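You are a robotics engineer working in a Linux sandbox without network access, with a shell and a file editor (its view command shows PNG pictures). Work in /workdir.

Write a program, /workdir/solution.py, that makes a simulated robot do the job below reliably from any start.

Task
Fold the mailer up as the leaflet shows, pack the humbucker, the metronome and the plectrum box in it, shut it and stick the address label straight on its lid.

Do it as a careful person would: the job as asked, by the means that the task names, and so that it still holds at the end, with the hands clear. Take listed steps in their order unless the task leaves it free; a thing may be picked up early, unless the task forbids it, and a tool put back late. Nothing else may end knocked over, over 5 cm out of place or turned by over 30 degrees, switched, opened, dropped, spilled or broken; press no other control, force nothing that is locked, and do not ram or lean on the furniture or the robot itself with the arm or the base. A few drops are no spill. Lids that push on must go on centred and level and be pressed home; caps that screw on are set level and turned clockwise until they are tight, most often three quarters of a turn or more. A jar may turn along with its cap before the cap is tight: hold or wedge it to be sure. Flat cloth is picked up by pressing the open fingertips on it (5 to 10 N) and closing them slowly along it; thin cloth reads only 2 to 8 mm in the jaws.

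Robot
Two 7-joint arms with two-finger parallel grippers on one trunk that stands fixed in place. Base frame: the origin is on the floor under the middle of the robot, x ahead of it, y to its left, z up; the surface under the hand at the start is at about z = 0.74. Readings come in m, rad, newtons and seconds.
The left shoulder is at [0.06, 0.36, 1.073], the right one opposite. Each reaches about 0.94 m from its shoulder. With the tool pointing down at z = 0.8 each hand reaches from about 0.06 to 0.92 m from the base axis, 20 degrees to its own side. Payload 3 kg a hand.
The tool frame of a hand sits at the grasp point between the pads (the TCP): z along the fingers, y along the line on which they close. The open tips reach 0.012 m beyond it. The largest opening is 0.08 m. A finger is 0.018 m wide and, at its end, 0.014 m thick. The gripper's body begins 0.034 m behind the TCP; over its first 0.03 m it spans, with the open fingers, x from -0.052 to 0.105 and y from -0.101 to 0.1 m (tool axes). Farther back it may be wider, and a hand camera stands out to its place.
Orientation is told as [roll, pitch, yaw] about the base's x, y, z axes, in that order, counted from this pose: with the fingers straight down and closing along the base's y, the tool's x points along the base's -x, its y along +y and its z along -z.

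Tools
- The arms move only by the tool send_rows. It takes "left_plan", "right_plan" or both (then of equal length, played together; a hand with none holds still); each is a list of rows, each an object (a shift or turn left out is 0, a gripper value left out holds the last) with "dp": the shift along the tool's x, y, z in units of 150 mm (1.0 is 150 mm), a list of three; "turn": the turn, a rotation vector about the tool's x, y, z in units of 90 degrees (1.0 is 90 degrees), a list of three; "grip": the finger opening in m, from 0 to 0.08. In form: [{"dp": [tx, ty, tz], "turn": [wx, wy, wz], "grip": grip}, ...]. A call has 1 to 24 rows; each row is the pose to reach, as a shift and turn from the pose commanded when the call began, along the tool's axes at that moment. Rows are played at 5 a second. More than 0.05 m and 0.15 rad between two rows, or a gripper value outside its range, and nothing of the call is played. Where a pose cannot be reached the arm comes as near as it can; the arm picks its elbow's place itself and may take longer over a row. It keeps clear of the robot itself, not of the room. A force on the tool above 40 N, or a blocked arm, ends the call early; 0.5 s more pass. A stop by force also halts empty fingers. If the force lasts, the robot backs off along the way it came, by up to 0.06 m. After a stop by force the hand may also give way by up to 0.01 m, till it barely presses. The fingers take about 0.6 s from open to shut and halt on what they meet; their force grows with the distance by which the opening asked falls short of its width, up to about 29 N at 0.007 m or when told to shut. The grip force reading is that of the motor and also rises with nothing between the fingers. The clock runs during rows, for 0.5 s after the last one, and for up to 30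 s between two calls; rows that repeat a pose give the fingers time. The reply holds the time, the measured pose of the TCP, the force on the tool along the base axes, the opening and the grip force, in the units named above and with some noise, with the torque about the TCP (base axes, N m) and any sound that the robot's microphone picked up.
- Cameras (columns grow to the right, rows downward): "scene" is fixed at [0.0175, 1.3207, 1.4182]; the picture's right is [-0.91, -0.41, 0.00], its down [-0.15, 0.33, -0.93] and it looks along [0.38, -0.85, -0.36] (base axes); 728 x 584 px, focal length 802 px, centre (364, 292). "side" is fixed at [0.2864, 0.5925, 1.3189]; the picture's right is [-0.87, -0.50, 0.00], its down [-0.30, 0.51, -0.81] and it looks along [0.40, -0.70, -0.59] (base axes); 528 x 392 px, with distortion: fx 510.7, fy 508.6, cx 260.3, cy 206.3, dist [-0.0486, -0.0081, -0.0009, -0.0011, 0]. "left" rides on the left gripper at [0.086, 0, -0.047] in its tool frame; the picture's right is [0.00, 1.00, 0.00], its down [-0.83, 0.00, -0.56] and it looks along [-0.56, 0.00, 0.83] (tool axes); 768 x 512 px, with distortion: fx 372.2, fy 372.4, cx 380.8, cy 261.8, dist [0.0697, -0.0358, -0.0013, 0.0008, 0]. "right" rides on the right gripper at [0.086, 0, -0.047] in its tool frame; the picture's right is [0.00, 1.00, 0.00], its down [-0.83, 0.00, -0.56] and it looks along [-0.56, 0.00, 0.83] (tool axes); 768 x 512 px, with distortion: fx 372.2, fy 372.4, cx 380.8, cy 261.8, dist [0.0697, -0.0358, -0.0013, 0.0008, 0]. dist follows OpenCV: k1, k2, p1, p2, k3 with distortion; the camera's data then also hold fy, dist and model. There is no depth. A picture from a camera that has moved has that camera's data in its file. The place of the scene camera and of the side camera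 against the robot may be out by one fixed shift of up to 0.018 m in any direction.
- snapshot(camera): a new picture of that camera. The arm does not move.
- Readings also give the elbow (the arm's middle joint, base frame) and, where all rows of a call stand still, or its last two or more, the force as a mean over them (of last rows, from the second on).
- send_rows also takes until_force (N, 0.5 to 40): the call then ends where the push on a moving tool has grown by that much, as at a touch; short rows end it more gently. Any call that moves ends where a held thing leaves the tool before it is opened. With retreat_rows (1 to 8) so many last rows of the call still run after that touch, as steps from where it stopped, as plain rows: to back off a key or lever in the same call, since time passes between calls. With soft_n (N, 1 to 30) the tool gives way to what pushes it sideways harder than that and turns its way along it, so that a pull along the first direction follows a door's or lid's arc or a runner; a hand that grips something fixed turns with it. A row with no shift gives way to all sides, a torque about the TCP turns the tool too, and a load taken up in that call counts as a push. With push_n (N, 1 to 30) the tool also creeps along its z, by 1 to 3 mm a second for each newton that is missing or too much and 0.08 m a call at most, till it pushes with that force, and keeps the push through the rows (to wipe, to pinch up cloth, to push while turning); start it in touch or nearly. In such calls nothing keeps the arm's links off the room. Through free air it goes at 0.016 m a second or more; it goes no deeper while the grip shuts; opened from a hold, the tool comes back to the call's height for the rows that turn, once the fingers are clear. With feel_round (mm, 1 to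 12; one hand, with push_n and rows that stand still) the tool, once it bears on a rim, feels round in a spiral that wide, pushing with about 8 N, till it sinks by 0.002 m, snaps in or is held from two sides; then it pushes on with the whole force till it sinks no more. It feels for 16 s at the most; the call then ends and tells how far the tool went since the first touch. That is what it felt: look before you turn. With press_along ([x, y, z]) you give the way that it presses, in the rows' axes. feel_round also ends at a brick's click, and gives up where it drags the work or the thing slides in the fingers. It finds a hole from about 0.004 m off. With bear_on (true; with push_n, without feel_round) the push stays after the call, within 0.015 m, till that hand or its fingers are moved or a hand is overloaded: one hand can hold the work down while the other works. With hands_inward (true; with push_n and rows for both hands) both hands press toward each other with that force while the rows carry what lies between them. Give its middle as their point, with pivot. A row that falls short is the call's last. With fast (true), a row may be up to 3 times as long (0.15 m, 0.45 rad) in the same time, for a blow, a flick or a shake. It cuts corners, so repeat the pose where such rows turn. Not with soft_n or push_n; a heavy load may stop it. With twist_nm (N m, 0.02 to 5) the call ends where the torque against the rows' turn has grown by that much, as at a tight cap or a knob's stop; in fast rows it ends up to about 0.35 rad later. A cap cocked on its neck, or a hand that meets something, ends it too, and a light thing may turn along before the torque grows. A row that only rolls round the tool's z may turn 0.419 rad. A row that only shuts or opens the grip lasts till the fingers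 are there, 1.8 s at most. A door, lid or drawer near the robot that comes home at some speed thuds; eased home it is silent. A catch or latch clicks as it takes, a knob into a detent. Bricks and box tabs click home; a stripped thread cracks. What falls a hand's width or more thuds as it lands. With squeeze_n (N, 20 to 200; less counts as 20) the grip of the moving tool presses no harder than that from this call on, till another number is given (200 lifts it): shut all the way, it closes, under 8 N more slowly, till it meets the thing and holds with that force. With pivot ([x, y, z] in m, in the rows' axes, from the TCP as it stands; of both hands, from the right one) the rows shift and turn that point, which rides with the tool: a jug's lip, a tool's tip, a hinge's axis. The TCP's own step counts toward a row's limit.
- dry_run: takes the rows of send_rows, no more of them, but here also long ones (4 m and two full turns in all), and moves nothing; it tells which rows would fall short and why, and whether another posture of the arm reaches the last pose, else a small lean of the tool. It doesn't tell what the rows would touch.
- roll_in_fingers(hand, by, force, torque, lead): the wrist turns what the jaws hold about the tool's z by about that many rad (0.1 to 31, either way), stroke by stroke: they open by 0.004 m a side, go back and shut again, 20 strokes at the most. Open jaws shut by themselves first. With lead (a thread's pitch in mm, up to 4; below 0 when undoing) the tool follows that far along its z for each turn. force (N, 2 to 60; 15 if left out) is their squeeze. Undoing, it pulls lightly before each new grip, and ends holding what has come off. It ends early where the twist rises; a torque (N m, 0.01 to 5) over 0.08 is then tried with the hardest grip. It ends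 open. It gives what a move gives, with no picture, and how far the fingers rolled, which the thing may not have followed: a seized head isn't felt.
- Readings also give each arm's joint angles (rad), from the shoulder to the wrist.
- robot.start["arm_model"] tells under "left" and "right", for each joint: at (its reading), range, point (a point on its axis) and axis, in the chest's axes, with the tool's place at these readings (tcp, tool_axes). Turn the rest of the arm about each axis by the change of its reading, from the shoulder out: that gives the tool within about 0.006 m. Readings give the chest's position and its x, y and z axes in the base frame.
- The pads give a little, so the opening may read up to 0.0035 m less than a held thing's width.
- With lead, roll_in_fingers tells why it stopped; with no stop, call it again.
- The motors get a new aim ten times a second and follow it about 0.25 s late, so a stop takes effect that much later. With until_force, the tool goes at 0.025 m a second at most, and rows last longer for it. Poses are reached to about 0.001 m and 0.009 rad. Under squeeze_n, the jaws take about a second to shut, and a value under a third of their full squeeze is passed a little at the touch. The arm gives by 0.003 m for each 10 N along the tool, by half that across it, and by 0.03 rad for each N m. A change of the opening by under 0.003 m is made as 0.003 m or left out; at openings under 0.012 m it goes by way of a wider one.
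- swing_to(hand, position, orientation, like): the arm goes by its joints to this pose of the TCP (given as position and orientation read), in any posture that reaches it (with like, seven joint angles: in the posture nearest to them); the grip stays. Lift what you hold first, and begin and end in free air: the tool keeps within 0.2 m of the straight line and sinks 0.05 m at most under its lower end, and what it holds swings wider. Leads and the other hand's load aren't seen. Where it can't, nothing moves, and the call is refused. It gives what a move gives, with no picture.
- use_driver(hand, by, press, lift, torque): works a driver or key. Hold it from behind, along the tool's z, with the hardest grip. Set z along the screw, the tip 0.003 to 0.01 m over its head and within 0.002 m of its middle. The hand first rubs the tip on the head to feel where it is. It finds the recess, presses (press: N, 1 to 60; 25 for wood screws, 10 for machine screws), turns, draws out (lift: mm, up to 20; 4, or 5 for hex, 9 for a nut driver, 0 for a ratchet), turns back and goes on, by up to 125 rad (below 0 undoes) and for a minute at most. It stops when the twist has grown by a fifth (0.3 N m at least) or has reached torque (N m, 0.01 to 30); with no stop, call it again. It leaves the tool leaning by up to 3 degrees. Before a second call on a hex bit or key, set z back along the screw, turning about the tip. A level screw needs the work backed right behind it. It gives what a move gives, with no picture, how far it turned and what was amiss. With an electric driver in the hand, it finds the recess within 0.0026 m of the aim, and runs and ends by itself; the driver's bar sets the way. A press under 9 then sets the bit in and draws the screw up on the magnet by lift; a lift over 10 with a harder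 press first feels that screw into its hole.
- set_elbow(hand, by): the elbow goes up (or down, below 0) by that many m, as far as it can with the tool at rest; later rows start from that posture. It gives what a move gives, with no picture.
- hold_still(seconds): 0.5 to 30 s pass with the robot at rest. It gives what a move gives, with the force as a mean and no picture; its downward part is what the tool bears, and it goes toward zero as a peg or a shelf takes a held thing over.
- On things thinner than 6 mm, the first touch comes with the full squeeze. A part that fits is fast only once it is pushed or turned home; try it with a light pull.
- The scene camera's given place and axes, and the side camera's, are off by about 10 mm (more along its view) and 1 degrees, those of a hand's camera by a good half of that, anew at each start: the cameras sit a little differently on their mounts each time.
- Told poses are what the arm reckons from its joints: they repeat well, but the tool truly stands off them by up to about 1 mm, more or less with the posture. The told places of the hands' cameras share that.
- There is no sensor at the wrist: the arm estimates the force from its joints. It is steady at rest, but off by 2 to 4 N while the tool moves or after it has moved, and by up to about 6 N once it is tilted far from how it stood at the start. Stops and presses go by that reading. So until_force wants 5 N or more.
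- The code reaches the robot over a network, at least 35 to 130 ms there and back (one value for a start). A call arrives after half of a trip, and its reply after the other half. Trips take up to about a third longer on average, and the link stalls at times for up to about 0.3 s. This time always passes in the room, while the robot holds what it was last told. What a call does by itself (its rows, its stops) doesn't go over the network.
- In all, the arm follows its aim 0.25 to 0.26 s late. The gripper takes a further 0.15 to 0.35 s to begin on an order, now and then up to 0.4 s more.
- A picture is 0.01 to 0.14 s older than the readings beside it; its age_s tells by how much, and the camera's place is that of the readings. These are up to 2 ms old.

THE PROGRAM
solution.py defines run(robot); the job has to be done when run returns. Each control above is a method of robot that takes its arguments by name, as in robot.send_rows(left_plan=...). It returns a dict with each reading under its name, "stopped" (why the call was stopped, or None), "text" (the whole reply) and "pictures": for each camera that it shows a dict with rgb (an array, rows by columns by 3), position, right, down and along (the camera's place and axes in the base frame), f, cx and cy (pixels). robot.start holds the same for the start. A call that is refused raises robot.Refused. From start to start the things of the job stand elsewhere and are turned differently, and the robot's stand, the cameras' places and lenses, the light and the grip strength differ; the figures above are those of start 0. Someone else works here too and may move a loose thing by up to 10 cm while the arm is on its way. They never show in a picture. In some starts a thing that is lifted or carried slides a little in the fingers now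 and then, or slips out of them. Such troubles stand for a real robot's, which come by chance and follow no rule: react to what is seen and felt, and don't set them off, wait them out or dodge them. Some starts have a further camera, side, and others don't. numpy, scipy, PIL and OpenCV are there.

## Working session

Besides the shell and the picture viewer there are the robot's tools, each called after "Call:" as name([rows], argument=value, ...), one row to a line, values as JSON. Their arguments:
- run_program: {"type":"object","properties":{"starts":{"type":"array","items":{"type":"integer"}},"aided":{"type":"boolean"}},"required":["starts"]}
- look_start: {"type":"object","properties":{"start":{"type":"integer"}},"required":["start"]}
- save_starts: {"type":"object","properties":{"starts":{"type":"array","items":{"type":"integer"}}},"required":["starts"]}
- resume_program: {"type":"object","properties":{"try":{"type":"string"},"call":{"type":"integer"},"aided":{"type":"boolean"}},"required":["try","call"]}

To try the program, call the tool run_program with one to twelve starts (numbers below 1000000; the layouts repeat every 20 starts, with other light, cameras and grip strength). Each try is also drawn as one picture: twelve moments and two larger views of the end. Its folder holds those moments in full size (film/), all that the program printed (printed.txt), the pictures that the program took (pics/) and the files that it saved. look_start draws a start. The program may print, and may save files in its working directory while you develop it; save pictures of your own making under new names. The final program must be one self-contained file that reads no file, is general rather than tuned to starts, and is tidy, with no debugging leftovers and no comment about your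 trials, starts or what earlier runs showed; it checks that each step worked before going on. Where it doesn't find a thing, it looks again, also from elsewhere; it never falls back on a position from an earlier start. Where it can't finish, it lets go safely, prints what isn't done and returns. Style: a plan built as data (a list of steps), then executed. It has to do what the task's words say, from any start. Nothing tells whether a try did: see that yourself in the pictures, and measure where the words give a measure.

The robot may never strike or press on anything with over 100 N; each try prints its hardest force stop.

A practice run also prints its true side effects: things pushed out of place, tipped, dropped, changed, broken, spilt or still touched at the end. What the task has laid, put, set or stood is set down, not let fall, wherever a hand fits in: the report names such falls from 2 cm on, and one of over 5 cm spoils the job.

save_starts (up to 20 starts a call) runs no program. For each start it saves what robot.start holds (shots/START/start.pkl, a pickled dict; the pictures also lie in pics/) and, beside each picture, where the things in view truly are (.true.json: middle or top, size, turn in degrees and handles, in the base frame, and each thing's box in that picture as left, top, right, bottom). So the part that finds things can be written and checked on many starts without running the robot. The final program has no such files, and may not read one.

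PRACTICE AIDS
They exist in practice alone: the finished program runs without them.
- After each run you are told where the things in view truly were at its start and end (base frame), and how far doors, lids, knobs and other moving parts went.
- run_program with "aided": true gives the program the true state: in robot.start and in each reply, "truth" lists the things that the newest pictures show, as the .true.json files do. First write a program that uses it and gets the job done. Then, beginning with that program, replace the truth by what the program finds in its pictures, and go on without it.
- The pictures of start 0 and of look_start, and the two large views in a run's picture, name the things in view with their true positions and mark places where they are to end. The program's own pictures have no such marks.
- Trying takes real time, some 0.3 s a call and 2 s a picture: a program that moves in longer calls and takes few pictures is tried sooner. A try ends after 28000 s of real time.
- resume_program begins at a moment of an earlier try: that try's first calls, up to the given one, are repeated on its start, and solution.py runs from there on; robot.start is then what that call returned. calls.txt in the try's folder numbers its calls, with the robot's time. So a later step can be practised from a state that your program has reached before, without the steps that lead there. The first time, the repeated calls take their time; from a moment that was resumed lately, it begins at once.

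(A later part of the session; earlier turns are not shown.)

```bash
cd /workdir; cat src/e_job.py src/f_bench.py
```

```text
# ---------------------------------------------------------------- the state of the job

class Room:
    """A map of how far each spot of the bench is from anything in the way."""

    CELL = 4
    SPOTS = np.insert(np.mgrid[100:1000:CELL, -700:700:CELL], 2, TABLE_Z, 0).transpose(1, 2, 0).astype(float)

    def __init__(self, blocked):
        self.blocked = blocked
        outside, inside = (cv2.distanceTransform(np.uint8(mask), cv2.DIST_L2, 5) for mask in (~blocked, blocked))
        self.distance = np.minimum(outside - inside, 250) * self.CELL

    @classmethod
    def cells(cls, points):
        return (points - cls.SPOTS[0, 0])[..., 1::-1] / cls.CELL

    @classmethod
    def under(cls, solids):
        mask = np.zeros(cls.SPOTS.shape[:2], np.uint8)
        for solid in solids:
            cv2.fillConvexPoly(mask, cv2.convexHull(np.int32(cls.cells(solid) + 0.5)), 1)
        return mask > 0

    def with_(self, solids):
        return Room(self.blocked | self.under(solids))

    def crowding(self, points, places, margin):
        """For each place of a shape, how deep its points come into the margin round what is in the way."""
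        x, y, yaw = vec(*places).T[..., None]
        spots = (points[:, 0] + 1j * points[:, 1]) * np.exp(1j * np.radians(yaw)) + x + 1j * y
        spots = np.dstack([spots.real, spots.imag, 0 * spots.real])
        return np.maximum(margin - sample(self.distance, self.cells(spots)), 0).max(1)


class Job:
    """The robot and what it knows of the bench."""

    def __init__(self, robot):
        self.arms = Arms(robot)
        self.cameras = {}
        self.place, self.angles = None, {}      # of the mailer
        self.items, self.label = {}, None       # where they were last seen
        self.edge, self.sites = None, {}
        self.room = self.bulky = None           # all that is in the way, and the bulky part of it
        self.locked, self.packed, self.labelled = set(), set(), False      # creases that tabs hold; items in the box

    def box(self, side=1):
        return Frame(*self.place, side)

    def view(self, hand):
        picture = self.arms.call("snapshot", camera=hand)["pictures"][hand]
        if hand not in self.cameras:
            self.cameras[hand] = Camera(picture)
        return View(self.cameras[hand], picture, self.arms.opening(hand))

    def views_from(self, poses):
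        for hand, pose in poses.items():
            self.arms.travel(hand, pose)
        self.arms.wait(0.5)
        return [self.view(hand) for hand in poses]

    def look(self, *changed):
        """Find the mailer from both ends: as expected, with other angles at the creases changed, or moved."""
        views, changed = [], [name for name in changed if name not in self.locked]
        self.angles = {**dict.fromkeys(changed, 0), **self.angles}
        loose = [name for name in self.angles if name in SPRINGY or name in changed]
        for ahead, height, enough in ((0, 230, 0.8), (-70, 300, 0.77), (60, 340, 0.68)):
            ends = [Frame(*self.place[:2], -90, side) for side in (-1, 1)]
            views += self.views_from({end.hand: station(end, ahead, height) for end in ends})
            fits = [fit_mailer(views, self.place, self.angles, loose)]
            if fits[0][2] < 0.86:
                for place in (fits[0][0], find_mailer(views, self.place, (126, 126, 45), self.angles)):
                    fits.append(fit_mailer(views, place, find_angles(views, place, self.angles, changed), loose))
            place, angles, share = max(fits, key=lambda fit: fit[2])
            if share > enough:
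                self.place, self.angles = place, angles
                return
        raise Trouble("the mailer does not look as it should")

    def back_off(self):
        """Let go gently and take both hands up and away, as far as each will go."""
        arms = self.arms
        for hand in HANDS:
            with suppress(Trouble):
                arms.sync(hand)
                pose = arms.aim[hand]
                back = pose._replace(p=pose.p - 60 * pose.R[:, 2])
                arms.go(hand, raised(pose, 3)._replace(grip=arms.opening(hand) + 45))
                arms.go(hand, raised(back, 10), raised(back, max(1000 - back.p[2], 10)), step=15)
        for side in (-1, 1, -1):
            with suppress(Trouble):
                arms.swing(robot_frame(side).hand, robot_frame(side).at((240, 480, 290), -90, grip=80))


def station(end, ahead=0, height=230):
    """Where a hand waits and looks, beside its end of the mailer."""
    pose = end.at((200, ahead, height), 0, grip=80)
    pose.p[0] = max(pose.p[0], 450)
    return pose


# ---------------------------------------------------------------- making room and laying out the blank

# Views of the bench: fingertips, bearing of the camera, lean and its bearing, in the robot's frame.
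SURVEY = [((200, 430, 330), -90, 18, 90), ((230, 560, 300), -160, 0, 0), ((170, 450, 190), -50, 0, 0),
          ((170, 520, 260), 0, 0, 0), ((190, 560, 290), 70, 0, 0)]
SECOND_SURVEY = [((330, 560, 330), -90, 10, 90), ((130, 600, 300), -60, 0, 0),
                 ((300, 450, 290), 0, 20, 180), ((260, 640, 290), 40, 0, 0)]
OVERHANG = 75                   # the floor's middle lies this far in from the edge while the lid is levered up
MIDDLE = vec(0, 36, 0)          # the blank turns about this point
BLANK = fringe(folded({}), 1, count=90)

# For each stage: where the mailer best stands, and the oblongs round it that it and the hands sweep
# at the height of the items and at the height of the bulky things.
Site = namedtuple("Site", "x y low high")
END_LOW = [(-352, 105, -62, 10), (-292, 105, 10, 55), (-300, -100, 55, 110), (-312, -115, 110, 146), (-186, -125, 146, 183)]
END_HIGH = [(-365, 212, -110, 60), (-230, 200, -165, -110), (-312, -100, 60, 148), (-240, -125, 148, 225)]
SITES = {
    "front": Site(None, 40, [(-212, 212, -105, 105), (-130, 205, 105, 270)], [(-298, 212, -105, 105), (-130, 233, 105, 280)]),
    "left": Site(510, 10, END_LOW + [(105, 212, -62, 62)], END_HIGH),
    "right": Site(510, 120, *([(-u1, -u0, v0, v1) for u0, u1, v0, v1 in areas] for areas in (END_LOW, END_HIGH))),
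    "packing": Site(510, 60, [(-105, 105, -55, 55)], [(-260, 200, -110, 130)]),
}


def patches(areas):
    return [prism(oblong(*area), 0, 0) for area in areas]


def carpet(length, width):
    """Points all over an oblong."""
    return np.insert(np.mgrid[-0.5:0.5:7j, -0.5:0.5:7j].reshape(2, -1).T * (length, width), 2, 0, 1)


def item_at(name, place, margin=0):
    return placed(block(ITEMS[name].length + 2 * margin, ITEMS[name].width + 2 * margin, 0, 0), *place)


def survey(job):
    """Look round, set the cameras right by the blank, and find everything."""
    views = []
    for poses in (SURVEY, SECOND_SURVEY):
        for pose in poses:
            views += job.views_from({robot_frame(side).hand: robot_frame(side).at(*pose, grip=80) for side in (-1, 1)})
        place = find_mailer(views[:2] + views[-4:-2], (520, -30, 0), (240, 250, 180), {})
        job.place, share = calibrate(views, [job.cameras[hand] for hand in HANDS], place)
        job.items = {name: find_item(views[::2], name, (560, 200), (320, 260)) for name in ITEMS}
        job.label = find_feeder(views[1::2], (520, -360, -90), (260, 200, 90))
        if share > 0.5 and job.label is not None and all(place is not None for place in job.items.values()):
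            break
    else:
        raise Trouble("not everything of the job is in sight")
    job.edge = find_edge(views)
    map_bench(job, views)


def map_bench(job, views):
    """Note what is in the way, and choose the sites."""
    clear, seen = (sum(view.read(colour, Room.SPOTS) for view in views) for colour in ("table", "seen"))
    loose = Room.under(mailer_at(job.place, {}) + [item_at(name, place, 16) for name, place in job.items.items()])
    free = morph(loose, cv2.MORPH_DILATE, 5)
    free |= (clear > 0.55 * seen + 0.1) | (Room.SPOTS[..., 0] < job.edge + 12)
    taken = ~free | Room.under([placed(FEEDER, *job.label)])
    job.room = Room(morph(taken, cv2.MORPH_CLOSE, 15))
    job.bulky = Room(morph(morph(taken, cv2.MORPH_CLOSE, 3), cv2.MORPH_OPEN, 9))
    for name, site in SITES.items():
        best = vec(site.x or job.edge + OVERHANG, site.y, -90)
        places = grid(best, (55 if site.x else 0, 70, 0), (5, 5, 1))
        places = places[places[:, 0] > job.edge + 68]
        low, high = (fringe(patches(areas), 1, count=140) for areas in (site.low, site.high))
        cost = 2 * job.room.crowding(low, places, 5) + 6 * job.bulky.crowding(high, places, 10)
        job.sites[name] = places[np.argmin(cost + np.linalg.norm(places - best, axis=1))]


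def find_feeder(views, centre, reach):
    """The place of the label that the feeder holds out."""
    return find_label(views, centre, reach, FEEDER_TOP, [("dark", vec((-30, 50, 75), (0, 70, 75), (30, 50, 75)))])


def routes(job, goal):
    """Ways of the blank to goal, the least crowded first: it is shifted, turned and shifted again."""
    start, end = (vec(*placed(MIDDLE, *place)[:2], place[2]) for place in (job.place, goal))
    angle = wrap(end[2] - start[2])
    ways = []
    for angle in [angle] + [angle - math.copysign(360, angle)] * int(abs(angle) > 130):
        for via in [start, end, *grid((max(job.edge + 180, 480), 0, 0), (60, 100, 0), (20, 20, 1))]:
            stops = vec(start, (*via[:2], start[2]), (*via[:2], start[2] + angle), (*end[:2], start[2] + angle))
            lengths = np.linalg.norm(np.diff(stops, axis=0) * (1, 1, 3), axis=1)
            way = np.vstack([np.linspace(a, b, math.ceil(length / 14) + 1)[1:] for a, b, length in zip(stops, stops[1:], lengths)])
            way = vec(*[(*placed(-MIDDLE, *place)[:2], place[2]) for place in way])
            cramped = max(430 - via[0], job.edge + 130 - via[0], 0) * abs(angle) / 4
            ways.append((np.sum(job.room.crowding(BLANK, way, 25) ** 2) + lengths.sum() + cramped, way))
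    return [way for _, way in sorted(ways, key=lambda way: way[0])]


def cage(place, corner, headings, z, gap):
    """Poses with the shut fingertips in two opposite corners between an ear and a side wall.

    The signs in corner tell which of them the right hand takes.
    """
    poses = {}
    for side, hand in zip((-1, 1), HANDS):
        c, s = np.abs(unit(side * headings[hand] - 90 - place[2]))
        tip = side * vec(*corner) * (142.2 + 14 * c + 9 * s + gap, 52.8 + 9 * c + 14 * s + gap)
        x, y, _ = Frame(*place).point(*tip, 0)
        poses[hand] = robot_frame(side).at((-side * y, x, z), headings[hand] - 90, grip=0)
    return poses


def cage_reach(job, way, corner, heading, margin):
    """For each hand, how many places of the way it can follow with that heading."""
    poses = [cage(place, corner, dict.fromkeys(HANDS, heading), 0, 6) for place in way]
    left, right = (vec(*[pose[hand].p[:2] for pose in poses]) for hand in HANDS)
    counts = {}
    for side, hand, tips in zip((-1, 1), HANDS, (left, right)):
        x, y = (tips * (1, side) - SHOULDER[:2]).T
        fits = (left - right)[:, 1] > 50
        inset = tips[:, 0] - job.edge       # a tip that has left the table must not run into its edge
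        fits &= (np.minimum.accumulate(inset) > -6) | (inset < -19) | (np.diff(inset, prepend=inset[0]) <= 0)
        fits &= (np.hypot(x, y) > 295) & (x > 170) & (np.degrees(np.arctan2(y, x)) - heading < 106)
        fits &= job.bulky.crowding(HAND, np.insert(tips, 2, 180 + side * heading, 1), margin) == 0
        counts[hand] = np.append(fits, False).argmin()
    return counts


def next_leg(job, goal):
    """The hold that takes the blank farthest on its way, and that part of the way."""
    ways, legs = routes(job, goal)[:10], []
    for margin, way in itertools.product((4, -2, -8), ways):
        way = [job.place, *way]
        for corner in ((1, -1), (1, 1), (-1, 1), (-1, -1)):
            reach = {heading: cage_reach(job, way, corner, heading, margin) for heading in (0, 90, -90, 45, -45)}
            count = min(max(counts[hand] for counts in reach.values()) for hand in HANDS)
            headings = {hand: next(heading for heading in reach if reach[heading][hand] >= count) for hand in HANDS}
            legs.append((corner, headings, way[:count]))
        if any(len(leg[2]) >= min(4, len(way)) for leg in legs):
            break
    return max(legs, key=lambda leg: len(leg[2]))


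def lay_out_blank(job):
    """Move the flat blank between two fingertips until it lies square at the table's edge."""
    arms = job.arms

    def move(*stages, **options):
        poses = [cage(place, corner, headings, z, gap) for place, z, gap in stages]
        arms.both({hand: [pose[hand] for pose in poses] for hand in HANDS}, **options)

    job.look()
    goal = job.sites["front"]
    for _ in range(10):
        if blank_is_laid_out(job):
            return
        corner, headings, way = next_leg(job, goal)
        if len(way) < 2:
            raise Trouble("there is no room for the hands at the blank")
        move((way[0], 90, 6), (way[0], 10, 6), (way[0], 3.5, 6), step=45)
        move((way[0], 1.3, 6), step=0.8)
        move(*[(place, 1.3, 0.8) for place in way], step=14, until_force=16)
        job.place = reached = min(way, key=lambda place: sum(
            np.linalg.norm(pose.p - arms.aim[hand].p) for hand, pose in cage(place, corner, headings, 1.3, 0.8).items()))
        move((reached, 1.5, 5), (reached, 120, 5))
        job.look()
        if np.allclose(reached[:2], goal[:2]):
            lag = reached - job.place
            goal = job.sites["front"] + np.clip((*lag[:2], wrap(lag[2])), -4, 4)


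def blank_is_laid_out(job):
    x, y, yaw = job.place - job.sites["front"]
    return abs(x) < 3.5 and abs(y) < 8 and abs(wrap(yaw)) < 2.2


def over(place, z, shift=0, grip=None):
    """The left hand over an item, to close across it, with the fingertips at z."""
    return Frame(*place).at((0, 0, z), 180, x=-shift, grip=grip)


def in_reach(places):
    """Which of these places the left hand can stand over."""
    return (np.linalg.norm(places[:, :2] * (1, -1) - SHOULDER[:2], axis=1) > 320) & (np.abs(places[:, 2] + 30) < 110)


def hand_room(job):
    """What the left hand's body has to keep clear of while it handles the items."""
    return job.bulky.with_([placed(solid, *job.sites["packing"]) for solid in patches([(-135, 135, 35, 100), (-100, 100, -55, 55)])])


def present_room(job):
    return hand_room(job) if job.locked else job.bulky


def grasps(place):
    """The item's place, named with each turn that the wrist can take it in."""
    x, y, yaw = place
    return vec(*[(x, y, angle) for angle in (yaw % 180 - 180, yaw % 180) if -150 < angle < 82] or [(x, y, yaw % 180)])


def grasp(room, place):
    places = grasps(place)
    return places[np.argmin(room.crowding(HAND, places + (0, 0, 180), 15) + np.abs(places[:, 2] + 30) / 50)]


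def sight(job, name):
    """Find an item from straight above. Where it is no longer there, look round for it."""
    room, left = present_room(job), robot_frame(-1)
    for _ in range(3):
        place = grasp(room, job.items[name])
        x, y, _ = place
        stances = [over(place, 170, grip=80), left.at((max(y, 150), min(x, 700), 300), -40, grip=80),
                   left.at((220, 520, 330), -90, grip=80), left.at((300, 520, 300), 20, grip=80)]
        for stance, reach in zip(stances, (130, 130, 320, 320)):
            found = find_item(job.views_from({"left": stance}), name, (x, y), (reach, reach))
            if found is not None:
                break
        else:
            break
        job.items[name] = grasp(room, found)
        if stance is stances[0] and np.hypot(*(found - place)[:2]) < 40:
            return
    if found is None:
        raise Trouble(f"the {name} is not in sight")


def draw_clear(job, name):
    """Drag an item by its top, with the hand turned as it fits best, to where the hand fits over it."""
    arms, item, place, room = job.arms, ITEMS[name], job.items[name], present_room(job)
    stands = grid((*place[:2], -30), (0, 0, 105), (1, 1, 15))
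    stand = stands[np.argmin(room.crowding(HAND, stands + (0, 0, 180), 15) + np.abs(stands[:, 2] + 30) / 50)]
    shifts = grid((0, 0, 0), (90, 90, 0), (10, 10, 1))
    others = job.room.with_([item_at(other, job.items[other]) for other in ITEMS if other != name] + mailer_at(job.place, job.angles))
    cost = room.crowding(HAND, place + shifts + (0, 0, 180), 15) + room.crowding(HAND, stand + shifts + (0, 0, 180), 8)
    cost += others.crowding(carpet(item.length, item.width + 40), place + shifts, 4) + 50 * ~in_reach(place + shifts)
    shift = shifts[np.argmin(10 * cost + np.linalg.norm(shifts, axis=1))]
    arms.go("left", over(stand, 80, grip=0), over(stand, item.height + 8), step=45)
    arms.go("left", *[over(stand, item.height - 2)] * 2, step=2)
    arms.go("left", over(stand + shift, item.height - 2), step=8)
    arms.go("left", over(stand + shift, 80))
    job.items[name] = place + shift


def pick(job, name, shift):
    """Take an item by its long sides, shift from its middle towards the camera, and lift it a little."""
    arms, width = job.arms, ITEMS[name].width
    for attempt in range(5):
        arms.go("left", raised(arms.aim["left"], max(TABLE_Z + 180 - arms.aim["left"].p[2], 0)), step=45)
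        sight(job, name)
        place = job.items[name]
        if attempt < 2 and job.bulky.crowding(HAND, [place + (0, 0, 180)], 3) > 0:
            draw_clear(job, name)
            continue
        arms.go("left", over(place, 80, shift, width + 22), over(place, 36, shift), step=45)
        if not arms.go("left", over(place, 9, shift), step=3, until_force=8):
            arms.grip("left", 0)
            arms.go("left", over(place, 36, shift))
            if holds(job, name):
                return
            arms.go("left", over(place, 10, shift))
        arms.grip("left", max(arms.opening("left"), width) + 14)
    raise Trouble(f"the {name} could not be picked up")


def low_way(job, start, goal, shift):
    """Poses that carry an item low from one place to another, by way of the spot that keeps the hand clearest."""
    lid = Room(Room.under([solid for solid in mailer_at(job.place, job.angles) if solid[:, 2].max() > TABLE_Z + 70]))

    def cost(via):
        places = np.vstack([np.linspace(start, via, 10), np.linspace(via, goal, 10)]) + (0, 0, 180)
        length = np.linalg.norm(np.diff(places, axis=0), axis=1).sum()
        return length + np.sum(job.bulky.crowding(HAND, places, 10) / 2 + lid.crowding(HAND, places, 18) ** 2
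                               + job.bulky.crowding(carpet(70, 90), places, 15) ** 2)

    vias = grid((start + goal) / 2, (100, 100, 75), (20, 20, 25))
    via = min([(start + goal) / 2, *vias[in_reach(vias)]], key=cost)
    return [over(place, 36, shift) for place in (start, via, goal)]


def carry(job, name, way):
    for pose in way:
        job.arms.go("left", pose)
        if not holds(job, name):
            raise Trouble(f"the {name} slipped out of the fingers")


def put_down(job, name, lifted):
    """Lower the held item from where it hangs a little over the table, and let go."""
    arms = job.arms
    arms.go("left", lifted, raised(lifted, -10))
    arms.go("left", raised(lifted, -27.5), step=3, until_force=8)
    arms.grip("left", ITEMS[name].width + 16)
    arms.go("left", raised(lifted, 24))


def holds(job, name):
    return abs(job.arms.opening("left") - ITEMS[name].width + 1) < 5


def hindrance(job, name, places):
    """How far an item at each of these places would be in the way, or hard to get at later."""
    item, sites = ITEMS[name], job.sites
    needed = [placed(solid, *sites[site]) for site in SITES for solid in patches(SITES[site].low)]
    needed += [solid for stop in routes(job, sites["front"])[0][::2] for solid in mailer_at(stop, {})]
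    needed.append(np.vstack([placed(block(424, 110, 0, 0), *sites[site]) for site in ("front", "left")]))
    return (Room(Room.under(needed)).crowding(carpet(item.length, item.width), places, 12)
            + hand_room(job).crowding(HAND, places + (0, 0, 180), 8))


def parking(job, name):
    """The best place for an item to wait."""
    item, place = ITEMS[name], job.items[name]
    places = grid((570, 290, -30), (260, 130, 95), (10, 10, 22.5))
    places = places[(places[:, 0] > job.edge + 60) & in_reach(places)]
    others = [item_at(other, job.items[other]) for other in ITEMS if other != name] + mailer_at(job.place, {})
    room = job.room.with_(others)
    cost = hindrance(job, name, places) + room.crowding(carpet(item.length, item.width), places, 10)
    cost += room.crowding(carpet(20, item.width + 50), places, 3)
    fingers = [placed(block(20, ITEMS[other].width + 50, 0, 0), *job.items[other]) for other in ITEMS if other != name]
    cost += Room(Room.under(fingers)).crowding(carpet(item.length, item.width), places, 6)
    return places[np.argmin(40 * cost + np.linalg.norm((places - place)[:, :2], axis=1) + np.maximum(places[:, 0] - 740, 0) * 2)]


def in_the_way(job, name):
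    return hindrance(job, name, grasps(job.items[name])).min()


def room_is_made(job):
    return all(in_the_way(job, name) < 16 for name in ITEMS)


def make_room(job):
    """Move the items that lie where the blank or the hands will go."""
    for name in sorted(ITEMS, key=lambda name: -job.items[name][0]):
        if in_the_way(job, name) > 6:
            pick(job, name, 0)
            goal = parking(job, name)
            carry(job, name, low_way(job, job.items[name], goal, 0)[1:])
            job.items[name] = goal
            put_down(job, name, over(goal, 36))
            sight(job, name)
```

```bash
cd /workdir; cat src/g_fold.py
```

```text
# ---------------------------------------------------------------- front and back walls
# Card springs back to about 0.6 of its fold, so each crease is folded well past square and held there.

def bear(arms, hand, above, force, height, drag=(0, 0, 0)):
    """Keep pressing the mailer down; above gives the hand's pose at a height over its touch."""
    low = above(-5)._replace(p=above(-5).p + drag)
    arms.go(hand, above(height), above(4))
    arms.go(hand, above(0), low, step=3)
    arms.go(hand, low, low, low, push_n=force, bear_on=True, press_along=(-low.R[2]).tolist())


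def unbear(arms, hand, above, height):
    arms.go(hand, above(20))
    arms.wait(0.5)
    arms.sync(hand)
    arms.go(hand, above(height))


def on_floor(box):
    return lambda z: box.at((-52, -4, CARD + z), -90, 22, 90, x=-9, grip=78)


def beside_lid(box, point):
    return box.at(point, -80, 55, 10, y=-40, grip=80)


def under_lid(box, angle, u=64):
    """One finger under the lid while lid and back wall stand at that angle."""
    return beside_lid(box, (u, *((51.5, HINGE) + 170 * unit(angle) + 13 * unit(angle - 90))))


def keep_at_edge(job):
    """Lay the blank out anew if it has strayed."""
    x, y, yaw = job.place - job.sites["front"]
    if abs(x) > 14 or abs(y) > 40 or abs(wrap(yaw)) > 8:
        lay_out_blank(job)


def raise_back_wall(job):
    """Tip the blank over the table's edge, get a finger under the lid, and lift it."""
    keep_at_edge(job)
    arms, box = job.arms, job.box()
    arm_length = 96 - (box.point(-50, 0, 0)[0] - job.edge)

    def lever(z):
        return box.at((-50, -96, CARD + z), -90, x=-9, grip=30)

    arms.both({"left": [lever(60), lever(4)], "right": [beside_lid(box, (140, 140, 170)), beside_lid(box, (108, 218, 130))]})
    arms.go("left", lever(-arm_length * math.tan(math.radians(15)) - 1.5), step=2)
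    arms.go("right", beside_lid(box, (108, 218, 34)), beside_lid(box, (62, 218, 34)), under_lid(box, 17))
    arms.go("left", lever(0), lever(3), lever(50))
    bear(arms, "left", on_floor(box), 28, 55, (-2, 0, 0))
    arms.go("right", *[under_lid(box, a) for a in (28, 37, 46, 54, 63, 72, 50, 35, 22)],
            under_lid(box, 22, 104), beside_lid(box, (150, 180, 170)))
    unbear(arms, "left", on_floor(box), 120)
    job.angles["back wall"] = 25


def behind_front_wall(box, angle, gap=0):
    """The fingertip that pushes the front wall to that angle: first under its edge, then on its face."""
    along_wall, normal = unit(angle), unit(angle - 90)
    out, z = HINGE * normal + (53 * along_wall + 14 * unit(242) if angle < 62 else 39 * along_wall)
    return at_front(box, (30, -51.5 - out - gap, HINGE + z))


def at_front(box, point):
    return box.at(point, 90, 28, -90, x=9, y=-47, grip=80)


def fold_front_wall(job):
    keep_at_edge(job)
    arms, box = job.arms, job.box()
    way_in = [at_front(box, point) for point in ((160, -90, 130), (85, -100, 90), (35, -118, 40))]
    way_in[0].p[0] = max(way_in[0].p[0], 380)
    bear(arms, "left", on_floor(box), 28, 120)
    arms.swing("right", way_in[0], "lean back")
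    arms.go("right", *way_in[1:], behind_front_wall(box, -4, 14),
            *[behind_front_wall(box, a) for a in np.linspace(-4, 143, 16)])
    arms.wait(10)
    arms.go("right", *[behind_front_wall(box, a) for a in (124, 105, 87, 68)], behind_front_wall(box, 68, 25), *way_in[::-1])
    arms.swing("right", station(box))
    unbear(arms, "left", on_floor(box), 120)
    job.angles.update({"front wall": 80, "floor": job.angles["back wall"]})     # the lid's weight rocks it back


def fold_back_wall(job):
    arms, box = job.arms, job.box()
    start = np.clip(job.angles["back wall"] - 14, 17, 76)

    def on_side_wall(z):
        return box.at((-183, 0, CARD + z), 180, 10, 180, x=9, grip=68)

    arms.swing("left", on_side_wall(130), "lean out")
    bear(arms, "left", on_side_wall, 28, 70)
    arms.go("right", beside_lid(box, (130, 180, 170)), under_lid(box, start, 104),
            *[under_lid(box, a) for a in np.linspace(start, 152, 16)])
    arms.wait(25)
    arms.go("right", *[under_lid(box, a) for a in np.linspace(143, 78, 8)], under_lid(box, 78, 104),
            beside_lid(box, (170, 130, 220)))
    unbear(arms, "left", on_side_wall, 140)
    job.angles.update({"back wall": 82, "lid": 9})
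    job.angles.pop("floor", 0)


# ---------------------------------------------------------------- ears and side walls

def on_front_wall(end, wall=90, grip=None, back=0, down=0):
    """The other hand pinching the front wall, which stands at that angle."""
    pose = end.at((-63, -51.5, 32.4 - down), 180, 22, 180, grip=grip, back=back)
    return swivel(pose, end.point(0, -51.5, HINGE), end.axes[:, 0], 90 - wall)


def take_front_wall(arms, end, wall):
    """Come down in front of the lid's reach, take the front wall and stand it upright."""
    wall = min(wall, 88)
    above = [on_front_wall(end, wall, 46, back) for back in (90, 12)]
    above = [pose._replace(p=pose.p - 10 * end.axes[:, 1]) for pose in above]
    arms.swing(end.other, raised(above[0], 70), "lean out")
    arms.go(end.other, *above, on_front_wall(end, wall, 30, 2))
    arms.pinch(end.other, "the front wall")
    arms.go(end.other, on_front_wall(end))


def leave_front_wall(arms, end, wall):
    arms.go(end.other, on_front_wall(end))
    arms.grip(end.other, 30)
    arms.go(end.other, on_front_wall(end, wall), on_front_wall(end, wall, back=90),
            raised(on_front_wall(end, wall, back=90), 50))
    arms.swing(end.other, station(end.seen_from(-end.side)))


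def slide(job, side, site):
    """Slide the pinched mailer to a site; the free hand goes along above it."""
    start, job.place = job.box(side), job.sites[site]
    end = job.box(side)
    job.arms.both({end.other: [on_front_wall(start, down=-1), on_front_wall(end, down=-1), on_front_wall(end)],
                   end.hand: [job.arms.aim[end.hand], station(end)]}, step=15)
    return end


def fold_front_ear(arms, end):
    def behind(angle, gap=0, z=27):
        normal = unit(angle - 90)
        point = (95, -51.5) + 31 * unit(angle) + normal * (HINGE + gap + np.abs(normal) @ (7, 9))
        return end.at((*point, z), -90, y=47, grip=80)

    arms.go(end.hand, behind(0, 8, 90), behind(0, 8), *map(behind, np.linspace(0, 148, 10)))
    arms.wait(3)
    arms.go(end.hand, behind(124), behind(99), behind(75), behind(75, 6, 90))


# By the ear's angle: the camera's bearing, the lean along u and against v, the opening, and the
# fingertip's place along the ear, up the wall and off the ear.
BACK_EAR = [(0, 0, 36, 0, 80, 40, 26, 14), (30, -15, 38, 14, 80, 38, 26, 12), (55, -50, 34, 27, 60, 37, 28, 10),
            (75, -78, 26, 29, 20, 36, 29, 8), (100, -90, 21, 28, 10, 36, 29, 8), (150, -90, 19, 29, 10, 36, 29, 10)]


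def fold_back_ear(arms, end, wall):
    up, inward, outward = vec(0, *unit(wall)), vec(0, *unit(wall + 90)), vec(1, 0, 0)

    def behind(angle, shift=(0, 0, 0), back=0):
        camera, lean_u, lean_v, grip, out, height, off = blend(BACK_EAR, angle)
        c, s = unit(angle)
        point = (95, 51.5, HINGE) + (outward * c + inward * s) * out + up * height + (outward * s - inward * c) * off
        return end.at(point + shift, camera, math.hypot(lean_u, lean_v), bearing((lean_u, -lean_v)),
                      y=grip / 2 + 7, grip=grip, back=back)

    arms.swing(end.hand, behind(0, (35, 0, 90)))
    arms.go(end.hand, behind(0, (35, 10, 0)), behind(0, (0, 10, 0)),
            *map(behind, (15, 30, 45, 63, 82, 100, 115, 130, 145)))
    arms.wait(6)
    arms.go(end.hand, behind(100), behind(85), behind(85, (15, 0, 0)), behind(85, (15, 0, 0), 70))
    arms.swing(end.hand, end.at((200, -20, 130), -90, 10, grip=0))


# The way of the fingertip that rolls a side wall over: u, z, the hand's lean and its opening.
ROLL = [(209, 16, 26, 0), (198, 27, 32, 0), (182, 41, 39, 0), (165, 56, 45, 0), (147, 69, 48, 10),
        (130, 77, 50, 45), (116, 76, 50, 60), (100, 74, 50, 55), (84, 74, 47, 48), (71, 74, 45, 42),
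        (62, 60, 25, 42), (63, 45, 10, 38), (70, 30, 0, 30), (80, 22, 0, 20)]
TUCK_IN = [(72, 22), (68, 15), (76, 16), (80, 18), (84, 20), (88, 22), (91, 23)]
# Presses of the palm on the double wall: the palm's height, the opening and the lean.
PRESSES = [(51, 12), (51, 0), (50, 12), (50, 0, 3), (49, 13), (49, 0, -2), (48, 12)]


def rolling(end, u, z, lean, grip):
    return end.at((u, np.interp(lean, (5, 25), (-20, -28)), z), -90, lean, y=grip / 2, grip=grip)


def astride(end, palm, grip, lean=0, out=0):
    """A finger on each side of the double wall, with the palm at that height."""
    pose = end.at((99.7 - max(grip, 9.7) / 2 + out, -20, palm - 46), -90, grip=grip)
    return swivel(pose, end.point(95, 0, 35), end.axes[:, 1], -end.side * lean)


def roll_side_wall(arms, end, first):
    """Tip the mailer to get a finger under the side wall, and roll that up, over and down."""
    heel, angle = (212, 6) if first else (100, 9)
    tipped = swivel(on_front_wall(end, 85), end.point(-heel, 0, 0), end.axes[:, 1], -end.side * angle)
    path = [rolling(end, *row) for row in ROLL]
    outside = rolling(end, ROLL[0][0] + 25, *ROLL[0][1:])
    arms.both({end.other: [tipped], end.hand: [raised(outside, 80)]})
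    arms.go(end.hand, outside)
    arms.both({end.other: [tipped, on_front_wall(end), on_front_wall(end, down=5)], end.hand: path[:2]}, step=8)
    for pose in path[2:]:
        arms.go(end.hand, pose, step=12)


def square_up(arms, end):
    """Stand the back wall upright, keep it so by clamping its ear, and stand the front wall upright."""
    far = end.seen_from(-end.side)
    arms.go(end.hand, astride(end, 63, 16), astride(end, 56, 16), step=3)
    leave_front_wall(arms, end, 80)
    arms.go(end.other, beside_lid(far, (150, 150, 190)), under_lid(far, 62, 110), under_lid(far, 62, 40), under_lid(far, 76, 40))
    arms.go(end.other, under_lid(far, 100, 40), step=10)
    arms.go(end.hand, *[astride(end, 56, 0)] * 2, step=3)
    arms.go(end.hand, *[astride(end, 52, 0, 2)] * 2, step=3)
    arms.go(end.other, under_lid(far, 76, 40), under_lid(far, 76, 110), station(far))
    take_front_wall(arms, end, 82)
    arms.go(end.other, on_front_wall(end, 92), on_front_wall(end, 92, down=2))


def lock_end(job, end):
    """Roll the side wall over the ears and press it down until its tab clicks."""
    arms, first, clicks = job.arms, not job.locked, job.arms.clicks
    try:
        roll_side_wall(arms, end, first)
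        if first and arms.clicks == clicks:
            square_up(arms, end)
        elif arms.clicks == clicks:
            arms.go(end.hand, *[rolling(end, u, z, 0, 105 - u) for u, z in TUCK_IN], step=3)
            arms.go(end.hand, astride(end, 69, 11), astride(end, 55, 11), step=3)
        for press in PRESSES:
            if arms.clicks == clicks:
                arms.go(end.hand, *[astride(end, *press)] * 3, step=3)
    finally:
        if arms.clicks > clicks:
            job.locked.update(side_wall(end.hand))
            job.angles.update(dict.fromkeys(["front wall", "back wall", *job.locked], 90))
    arms.go(end.hand, astride(end, 60, 12), astride(end, 60, 30, out=8), astride(end, 115, 30, out=8),
            astride(end, 160, 30, out=60))
    arms.swing(end.hand, station(end))


def fold_end(job, side):
    """Fold in both ears of one end and lock its side wall over them."""
    arms = job.arms
    take_front_wall(arms, job.box(side), job.angles["front wall"])
    end = slide(job, side, job.box(side).hand)
    arms.go(end.other, on_front_wall(end, down=5))
    if end.hand + " back ear" not in job.angles:
        fold_front_ear(arms, end)
        fold_back_ear(arms, end, min(job.angles["back wall"], 87))
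        job.angles.update({end.hand + " front ear": 90, end.hand + " back ear": 90})
    lock_end(job, end)
    if all(hand + " inner wall" in job.locked for hand in HANDS):
        end = slide(job, side, "packing")
    leave_front_wall(arms, end, 87)


def keep_in_place(job):
    """Slide the open box back to where it is packed, if it has strayed."""
    x, y, yaw = job.place - job.sites["packing"]
    if math.hypot(x, y) > 30 or abs(wrap(yaw)) > 8:
        take_front_wall(job.arms, job.box(), 88)
        leave_front_wall(job.arms, slide(job, 1, "packing"), 87)
        job.look()


def side_wall(hand):
    return [f"{hand} {part}" for part in ("outer wall", "wall top", "inner wall")]
```

```bash
cd /workdir; cat src/h_pack.py; cat src/j_plan.py src/x_dev.py
```

```text
# ---------------------------------------------------------------- packing

def in_box(box, u, v, z, grip=None):
    return box.at((u, v, z), -90, grip=grip)


def spread(arms, box):
    """Push the items on both sides outward, to make room for the fingers between them."""
    arms.go("left", in_box(box, 0, -30, 130, 0), in_box(box, 0, -30, 90), in_box(box, 0, -3, 40), in_box(box, 0, -3, 13))
    arms.go("left", *[in_box(box, 0, -3, 13, grip) for grip in (12, 22, 30, 35, 39, 39, 33)])
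    arms.go("left", in_box(box, 0, -3, 40), in_box(box, 0, -30, 90))


def gather(arms, box):
    """Draw the items on both sides inward with the fingertips on their tops, out of the way of the lid's wings."""
    arms.go("left", in_box(box, 0, -5, 32, 80), in_box(box, 0, -5, 25))
    arms.go("left", *[in_box(box, 0, -5, 18.5)] * 3, step=2)
    arms.go("left", *[in_box(box, 0, -5, 18.5, grip) for grip in (*range(76, 47, -4), 48, 48)])
    arms.go("left", in_box(box, 0, -5, 32))


def pack(job, name, u):
    """Carry an item low to the mailer, lift it over the side wall and set it down at u."""
    keep_in_place(job)
    arms, box = job.arms, job.box()
    arms.travel("left", in_box(box, -200, -30, 200))
    if not u:
        spread(arms, box)
    arms.go("left", in_box(box, -260, -30, 200), step=45)
    pick(job, name, 8.5)
    way = low_way(job, job.items[name], vec(*box.point(-240, -21.5, 0)[:2], box.yaw + 90), 8.5)
    way += [in_box(box, -170, -30, 36), in_box(box, -150, -30, 79), in_box(box, u, -30, 79), in_box(box, u, -5, 72)]
    carry(job, name, way[1:])
    arms.go("left", in_box(box, u, -5, 12.2), step=5, until_force=8)
    if box.local(arms.aim["left"].p)[2] > TIP + 22:
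        arms.go("left", *way[::-1])
        put_down(job, name, way[0])
        raise Trouble(f"the {name} does not go in")
    arms.grip("left", arms.opening("left") + 6)
    arms.go("left", in_box(box, u, -5, 32))
    if not u:
        gather(arms, box)
    arms.go("left", in_box(box, u, -30, 79))
    job.items[name] = vec(*box.point(u, 3.5, 0)[:2], box.yaw + 90)
    if lies_at(job.views_from({"left": in_box(box, 0, -50, 170, 80)}), name, job.items[name]):
        job.packed.add(name)


# ---------------------------------------------------------------- wings, tuck flap and lid

LID_BACK = -4                   # pressed down through a lid that leans back, the box cannot rock backwards


def with_lid(box, pose, lid):
    """A pose at the upright lid, turned along with it as it shuts by that angle."""
    return swivel(pose, box.point(0, 51.5, TOP - 1.3), box.axes[:, 0], lid)


def on_tuck_flap(end, lid, grip=None, back=0, down=0):
    return with_lid(end, end.at((4, 51.5, 172 - down), 180, 28, 180, grip=grip, back=back), lid)


def behind_wing(end, angle, gap=0, out=33, height=57):
    stance = (-68, 62, -24)
    normal = vec(*unit(90 - angle), 0)
    x, y, z = end.at((0, 0, 0), *stance).R.T @ end.axes @ (normal * (end.side, 1, 1))
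    finger = 9 * abs(x) + 14 * abs(y) + max(18 * z, 0)
    point = vec(*((87, 51.5) + out * unit(-angle)), TOP - HINGE + height)
    return with_lid(end, end.at(point + normal * (HINGE + gap + finger), *stance, grip=0), LID_BACK)


def fold_wing(job, side):
    """One hand holds the lid by its tuck flap and presses the box down; the other folds the wing."""
    arms, end, lid = job.arms, job.box(side), job.angles["lid"]
    low = on_tuck_flap(end, LID_BACK, down=7)
    arms.go(end.hand, station(end), step=45)
    arms.swing(end.other, on_tuck_flap(end, lid, 50, 80), "lean out")
    arms.go(end.other, on_tuck_flap(end, lid))
    arms.pinch(end.other, "the tuck flap")
    arms.go(end.other, on_tuck_flap(end, 3, down=1), step=8)
    arms.go(end.other, *[on_tuck_flap(end, 3, down=7)] * 2, low, step=2)
    arms.go(end.other, *[low] * 4, push_n=20, bear_on=True, press_along=(-low.R[2]).tolist())
    arms.swing(end.hand, end.at((190, 70, 170), -68, 62, -24, grip=0), "lean out")
    arms.go(end.hand, behind_wing(end, 0, 12, 45, 90), behind_wing(end, 0, 12),
            *[behind_wing(end, a) for a in np.linspace(7, 167, 17)])
    arms.wait(6)
    arms.go(end.hand, *[behind_wing(end, a) for a in (148, 132, 116, 98, 80)], behind_wing(end, 80, 20),
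            behind_wing(end, 80, 50, height=120))
    arms.swing(end.hand, station(end))
    arms.go(end.other, *[on_tuck_flap(end, LID_BACK, 30, down=-9)] * 3)
    arms.sync(end.other)
    arms.go(end.other, on_tuck_flap(end, 2, 40, 10, -12), on_tuck_flap(end, 2, 40, 80))
    arms.swing(end.other, station(end.seen_from(-side)))
    job.angles.update({end.hand + " lid wing": 94, "lid": 2})


def on_lid(lid, length, out=0):
    """The point (v, z) that far along the lid and off its middle plane, the lid shut by that angle."""
    return (51.5, TOP - 1.3) + length * unit(90 + lid) + out * unit(lid)


def on_tuck(lid, tuck, length, out=0):
    return on_lid(lid, 99.7) + length * unit(90 + lid + tuck) + out * unit(lid + tuck)


def fork(box, point, lean, grip, finger=0, u=0):
    """Closing across the lid. Finger 1 aims the pad of the rear finger, -1 that of the front one."""
    return box.at((u, *point), 0, lean, -90, y=-finger * grip / 2, grip=grip)


def ridge(box, lid, tuck, on_flap, on_top, gap):
    """One fingertip on the tuck flap and the other on the lid."""
    front, rear = on_tuck(lid, tuck, on_flap, HINGE), on_lid(lid, on_top, HINGE + gap)
    return fork(box, front, bearing(rear - front), np.linalg.norm(rear - front), -1)


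@contextmanager
def held_down(job):
    """Meanwhile the left hand presses the box down by its left wall."""
    arms, box = job.arms, job.box()

    def on_wall(z):
        return box.at((-95.5 - 0.7 * max(z - 4, 0), 0, TOP + z), 0, 76, 180, x=-9, grip=68)

    arms.go("left", box.at((-260, 0, 230), 0), step=45)
    arms.swing("left", box.at((-230, 0, 200), 0, 76, 180, grip=68), "lean out")
    bear(arms, "left", on_wall, 22, 50)
    yield arms, box
    unbear(arms, "left", on_wall, 60)
    arms.go("left", box.at((-230, 0, 200), 0, 76, 180))
    arms.swing("left", station(job.box(-1)))


def crease_tuck_flap(job):
    """Pinch the flap and turn it forward, as far as the hand can lean."""
    def pinching(lid, tuck, down):
        return fork(box, on_tuck(lid, tuck, 2) - (0, down), lid + tuck, 0)

    lid, tuck = job.angles["lid"], job.angles.get("tuck flap", 0)
    with held_down(job) as (arms, box):
        arms.go("right", fork(box, (0, 260), 0, 50, u=190),
                *[fork(box, on_tuck(lid, tuck, up), lid + tuck, 50) for up in (86, 4)], step=45)
        arms.pinch("right", "the tuck flap")
        arms.go("right", *[pinching(min(a / 2, 9), a, 2.5) for a in np.linspace(tuck, 51, 8)])
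        arms.wait(2)
        arms.go("right", pinching(6, 38, 1), pinching(2.5, 26, 1))
        arms.go("right", *[fork(box, on_tuck(2, 28, 4), 30, 30)] * 3, fork(box, on_tuck(2, 28, 62), 30, 30),
                fork(box, (0, 250), 0, 30))
    job.angles.update({"lid": 3, "tuck flap": 26})


def fold_tuck_flap(job):
    """Press the creased flap's edge down with the shut fingertips."""
    def on_edge(lid, tuck, up):
        return fork(box, on_tuck(lid, tuck, 46) + (0, HINGE + up + 14 * max(0, math.tan(math.radians(tuck - 90)))), 0, 0)

    lid, tuck = job.angles["lid"], job.angles["tuck flap"]
    with held_down(job) as (arms, box):
        arms.go("right", fork(box, (0, 250), 0, 0, u=190), on_edge(lid, tuck, 45), on_edge(lid, tuck, 10))
        arms.go("right", on_edge(lid, tuck, -4), step=4)
        arms.go("right", *[on_edge(*angles, -4) for angles in np.linspace((lid, tuck), (1, 50), 7)[1:]])
        arms.go("right", *[on_edge(1, a, np.interp(a, (50, 90), (-4, -1))) for a in np.linspace(50, 100, 7)[1:]])
        arms.go("right", on_edge(1, 80, 0), on_edge(1, 60, 0), on_edge(1, 50, 10), fork(box, (20, 240), 0, 0))
    job.angles.update({"lid": 2, "tuck flap": 50})


# Tucking in: the angles of lid and flap, the fingertips' places on flap and lid, and the rear one's gap.
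TUCKING = [(52, 56, 29, 86, 0), (52, 80, 29, 76, 3), (53, 100, 29, 68, 4), (55, 118, 29, 64, 4),
           (60, 118, 29, 64, 4), (66, 117, 29, 64, 4), (70, 115, 28, 66, 3), (73, 110, 25, 68, 0),
           (77, 100, 20, 70, 0), (80, 85, 15, 72, 0)]


def shut_lid(job):
    """Push the lid half shut, squeeze the flap under it, lead that in behind the front wall and press the lid home."""
    with held_down(job) as (arms, box):
        arms.go("right", fork(box, (66, 230), 0, 80, 1, u=150), fork(box, (66, 220), 0, 80, 1), fork(box, (66, 146), 0, 80, 1))
        if arms.go("right", *[fork(box, on_lid(a, 88, HINGE), -a / 2, 80, 1) for a in np.linspace(0, 52, 7)], until_force=14):
            raise Trouble("a wing of the lid is caught on the side wall")
        arms.go("right", *[fork(box, on_lid(52, 88, HINGE), -26, 42, 1)] * 3)
        for row in TUCKING:
            arms.go("right", ridge(box, *row), step=6)
        for lid, length, lean in ((82, 73, 6), (88, 76, 0), (91, 80, 0)):
            arms.go("right", fork(box, on_lid(lid, length, HINGE), lean, 60, 1), step=5)
        arms.wait(5)
        arms.go("right", fork(box, (-28, 70), 0, 60, 1), fork(box, (-28, 130), 0, 60, 1), fork(box, (0, 210), 0, 60), step=10)
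    job.angles.update({"back wall": 90, "lid": 90, "tuck flap": 90, "left lid wing": 90, "right lid wing": 90})

# ---------------------------------------------------------------- the plan

# What the step is for, how it is done, the creases that it changes, and how to tell that it worked.
Step = namedtuple("Step", "aim action arguments creases done")


def stands(crease, angle):
    return lambda job: job.angles.get(crease, 0) >= angle


PLAN = [
    Step("find the things", survey, (), None, lambda job: bool(job.sites)),
    Step("make room", make_room, (), None, room_is_made),
    Step("lay out the blank", lay_out_blank, (), None, blank_is_laid_out),
    Step("raise the back wall", raise_back_wall, (), ["back wall"], stands("back wall", 22)),
    Step("fold the front wall", fold_front_wall, (), ["floor", "front wall"], stands("front wall", 68)),
    Step("fold the back wall", fold_back_wall, (), ["back wall"], stands("back wall", 70)),
    Step("fold and lock the left end", fold_end, (-1,), side_wall("left"), lambda job: "left inner wall" in job.locked),
    Step("fold and lock the right end", fold_end, (1,), side_wall("right"), lambda job: "right inner wall" in job.locked),
    Step("pack the metronome", pack, ("metronome", -41), ["lid"], lambda job: "metronome" in job.packed),
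    Step("pack the plectrum box", pack, ("plectrum box", 41), ["lid"], lambda job: "plectrum box" in job.packed),
    Step("pack the humbucker", pack, ("humbucker", 0), ["lid"], lambda job: "humbucker" in job.packed),
    Step("fold the lid's left wing", fold_wing, (-1,), ["lid", "left lid wing"], stands("left lid wing", 70)),
    Step("fold the lid's right wing", fold_wing, (1,), ["lid", "right lid wing"], stands("right lid wing", 70)),
    Step("crease the tuck flap", crease_tuck_flap, (), ["lid", "tuck flap"], stands("tuck flap", 16)),
    Step("fold the tuck flap", fold_tuck_flap, (), ["lid", "tuck flap"], stands("tuck flap", 38)),
    Step("shut the lid", shut_lid, (), ["lid", "tuck flap"], stands("lid", 84)),
    Step("lay the label on the lid", stick_label, (), None, lambda job: find_label_on_lid(job) is not None),
    Step("press the label on straight", press_label, (), None, lambda job: job.labelled),
]


def carry_out(job, step):
    """Try a step up to three times. Tells whether it worked."""
    for _ in range(3):
        try:
            step.action(job, *step.arguments)
        except Trouble as trouble:
            print(f"Trouble while trying to {step.aim}: {trouble}")
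            job.back_off()
        if step.creases is not None:
            job.look(*step.creases)
        if step.done(job):
            return True
    return False


def run(robot):
    job, steps = Job(robot), list(PLAN)
    try:
        while steps and carry_out(job, steps[0]):
            del steps[0]
    except Trouble as trouble:
        print("Giving up:", trouble)
    print("Not done: " + ", ".join(step.aim for step in steps) if steps else "The mailer is packed, shut and labelled.")

# ================= development hooks
import pickle, time, os, traceback
np.set_printoptions(precision=1, suppress=True, linewidth=200)
CANDIDATES = [("063_start1", 10), ("063_start5", 5)]   # (folder, step)
RESUME = None
LAST = 99
TRUTH = {}; CALLS = [0]; LOG = []
_call = Arms.call
def call(self, control, **a):
    CALLS[0] += 1
    reply = _call(self, control, **a)
    for t in reply.get("truth") or []: TRUTH[t["name"]] = t
    note = reply["stopped"] or ""
    if "click" in reply["text"] or "thud" in reply["text"]: note += " " + re.search(r"heard.*", reply["text"]).group(0)
    if "out of reach" in reply["text"]: note += " " + " / ".join(l for l in reply["text"].split("\n") if "reach" in l)[:400]
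    who = "/".join(f.name for f in traceback.extract_stack()[:-1] if f.name not in ("_run_module_as_main", "_run_code", "both", "go", "run", "carry_out", "<module>", "<lambda>"))[-60:]
    if note and "as much as" not in note: print(f"   [{CALLS[0]}] {who}: {note}")
    r = self.reading
    with open("trace.txt", "a") as f:
        f.write(f"{CALLS[0]} {control} {who} t={r['time']} " + " ".join(f"{h[0].upper()} p{vec(*r[h+'_position'])*1000} F{vec(*r[h+'_ft_force'])} w{r[h+'_gripper_width']*1000:.1f} q{np.round(r[h+'_joint angles'],2).tolist()}" for h in HANDS) + f" {note}\n")
    return reply
Arms.call = call
def tp(name):
    t = TRUTH.get(name); return None if t is None else vec(t["centre"][0]*1000, t["centre"][1]*1000, t.get("yaw", 0))
short = lambda k: "".join(w[0] for w in k.split())
def report(job):
    if job.place is None: return
    m = tp("mailer"); s = f"   mailer {job.place}" + (f" err {job.place - m}" if m is not None else "")
    s += " " + " ".join(f"{short(k)}{v:.0f}/{TRUTH.get('mailer ' + k, {}).get('now', float('nan')):.0f}" for k, v in job.angles.items())
    print(s + " | " + " ".join(f"{short(k[7:])}/{t['now']:.0f}" for k, t in TRUTH.items() if k[:7] == "mailer " and k[7:] not in job.angles and t.get("now", 0) > 3))
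def report_items(job):
    print("   " + " ".join(f"{k[:4]} {p} true {tp(k)}" for k, p in [*job.items.items(), ("address label", job.label)]))
_label_in_hand = label_in_hand
def label_in_hand(job, spot):
    try: out = _label_in_hand(job, spot); print("   label in hand", out, "meant", vec(spot.x, spot.y, spot.yaw)); return out
    finally: print("   true label", {k: v for k, v in TRUTH.get("address label", {}).items() if k in ("centre", "yaw", "tilt", "foot_top_z")})
_find_label_on_lid = find_label_on_lid
def find_label_on_lid(job):
    out = _find_label_on_lid(job); print("   label on lid", out, {k: v for k, v in TRUTH.get("address label", {}).items() if k in ("centre", "yaw", "tilt", "foot_top_z")}); return out
_fit_mailer = fit_mailer
def fit_mailer(*a):
    out = _fit_mailer(*a); print(f"   share {out[2]:.2f}") if out[2] < .86 else 0; return out
_carry_out = carry_out
def carry_out(job, step):
    i = next(i for i, s in enumerate(PLAN) if s is step)
    if RESUME and i < RESUME[1] or i > LAST: return i <= LAST
    if RESUME and i == RESUME[1]:
        state, CALLS[0] = pickle.load(open(f"/workdir/runs/{RESUME[0]}/state{i}.pkl", "rb"))
        for k, v in state.items():
            if k == "cameras": v = {h: Camera.__new__(Camera) for h in v}; [v[h].__dict__.update(state[k][h]) for h in v]
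            if k in ("room", "bulky") and v is not None: v = Room(v)
            setattr(job, k, v)
        CALLS[0] += 1
        if RESUME == ("063_start1", 10): job.packed.discard("humbucker"); job.items["humbucker"] = vec(589.8, 349.7, 15.7)
    state = {k: v for k, v in job.__dict__.items() if k != "arms"}
    state.update(cameras={h: c.__dict__ for h, c in job.cameras.items()}, room=job.room and job.room.blocked, bulky=job.bulky and job.bulky.blocked)
    pickle.dump((state, CALLS[0]), open(f"state{i}.pkl", "wb"))
    print(f"== {i} {step.aim} (call {CALLS[0]}, t {job.arms.reading['time']:.0f})")
    try:
        return _carry_out(job, step)
    finally:
        report(job)
        if step.action in (survey, make_room, pack, stick_label, press_label): report_items(job)
        if step.action is survey: print("   edge", job.edge, job.sites, [c.error for c in job.cameras.values()])
_run = run
def run(robot):
    global RESUME
    if robot.start["time"] > 1:
        def off(c):
            n = pickle.load(open(f"/workdir/runs/{c[0]}/state{c[1]}.pkl", "rb"))[1]
            line = next(l for l in open(f"/workdir/runs/{c[0]}/trace.txt") if l.startswith(f"{n} "))
            return abs(float(re.search(r"t=([\d.]+)", line).group(1)) - robot.start["time"])
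        RESUME = min(CANDIDATES, key=off); print("resuming", RESUME, off(RESUME))
        model = pickle.load(open("/workdir/shots/1/start.pkl", "rb"))["arm_model"]
        fresh = robot.hold_still(seconds=0.5); robot.start.update(fresh, arm_model=model)
    try: _run(robot)
    except Exception: print(traceback.format_exc())
    print(" " * 3000)
```

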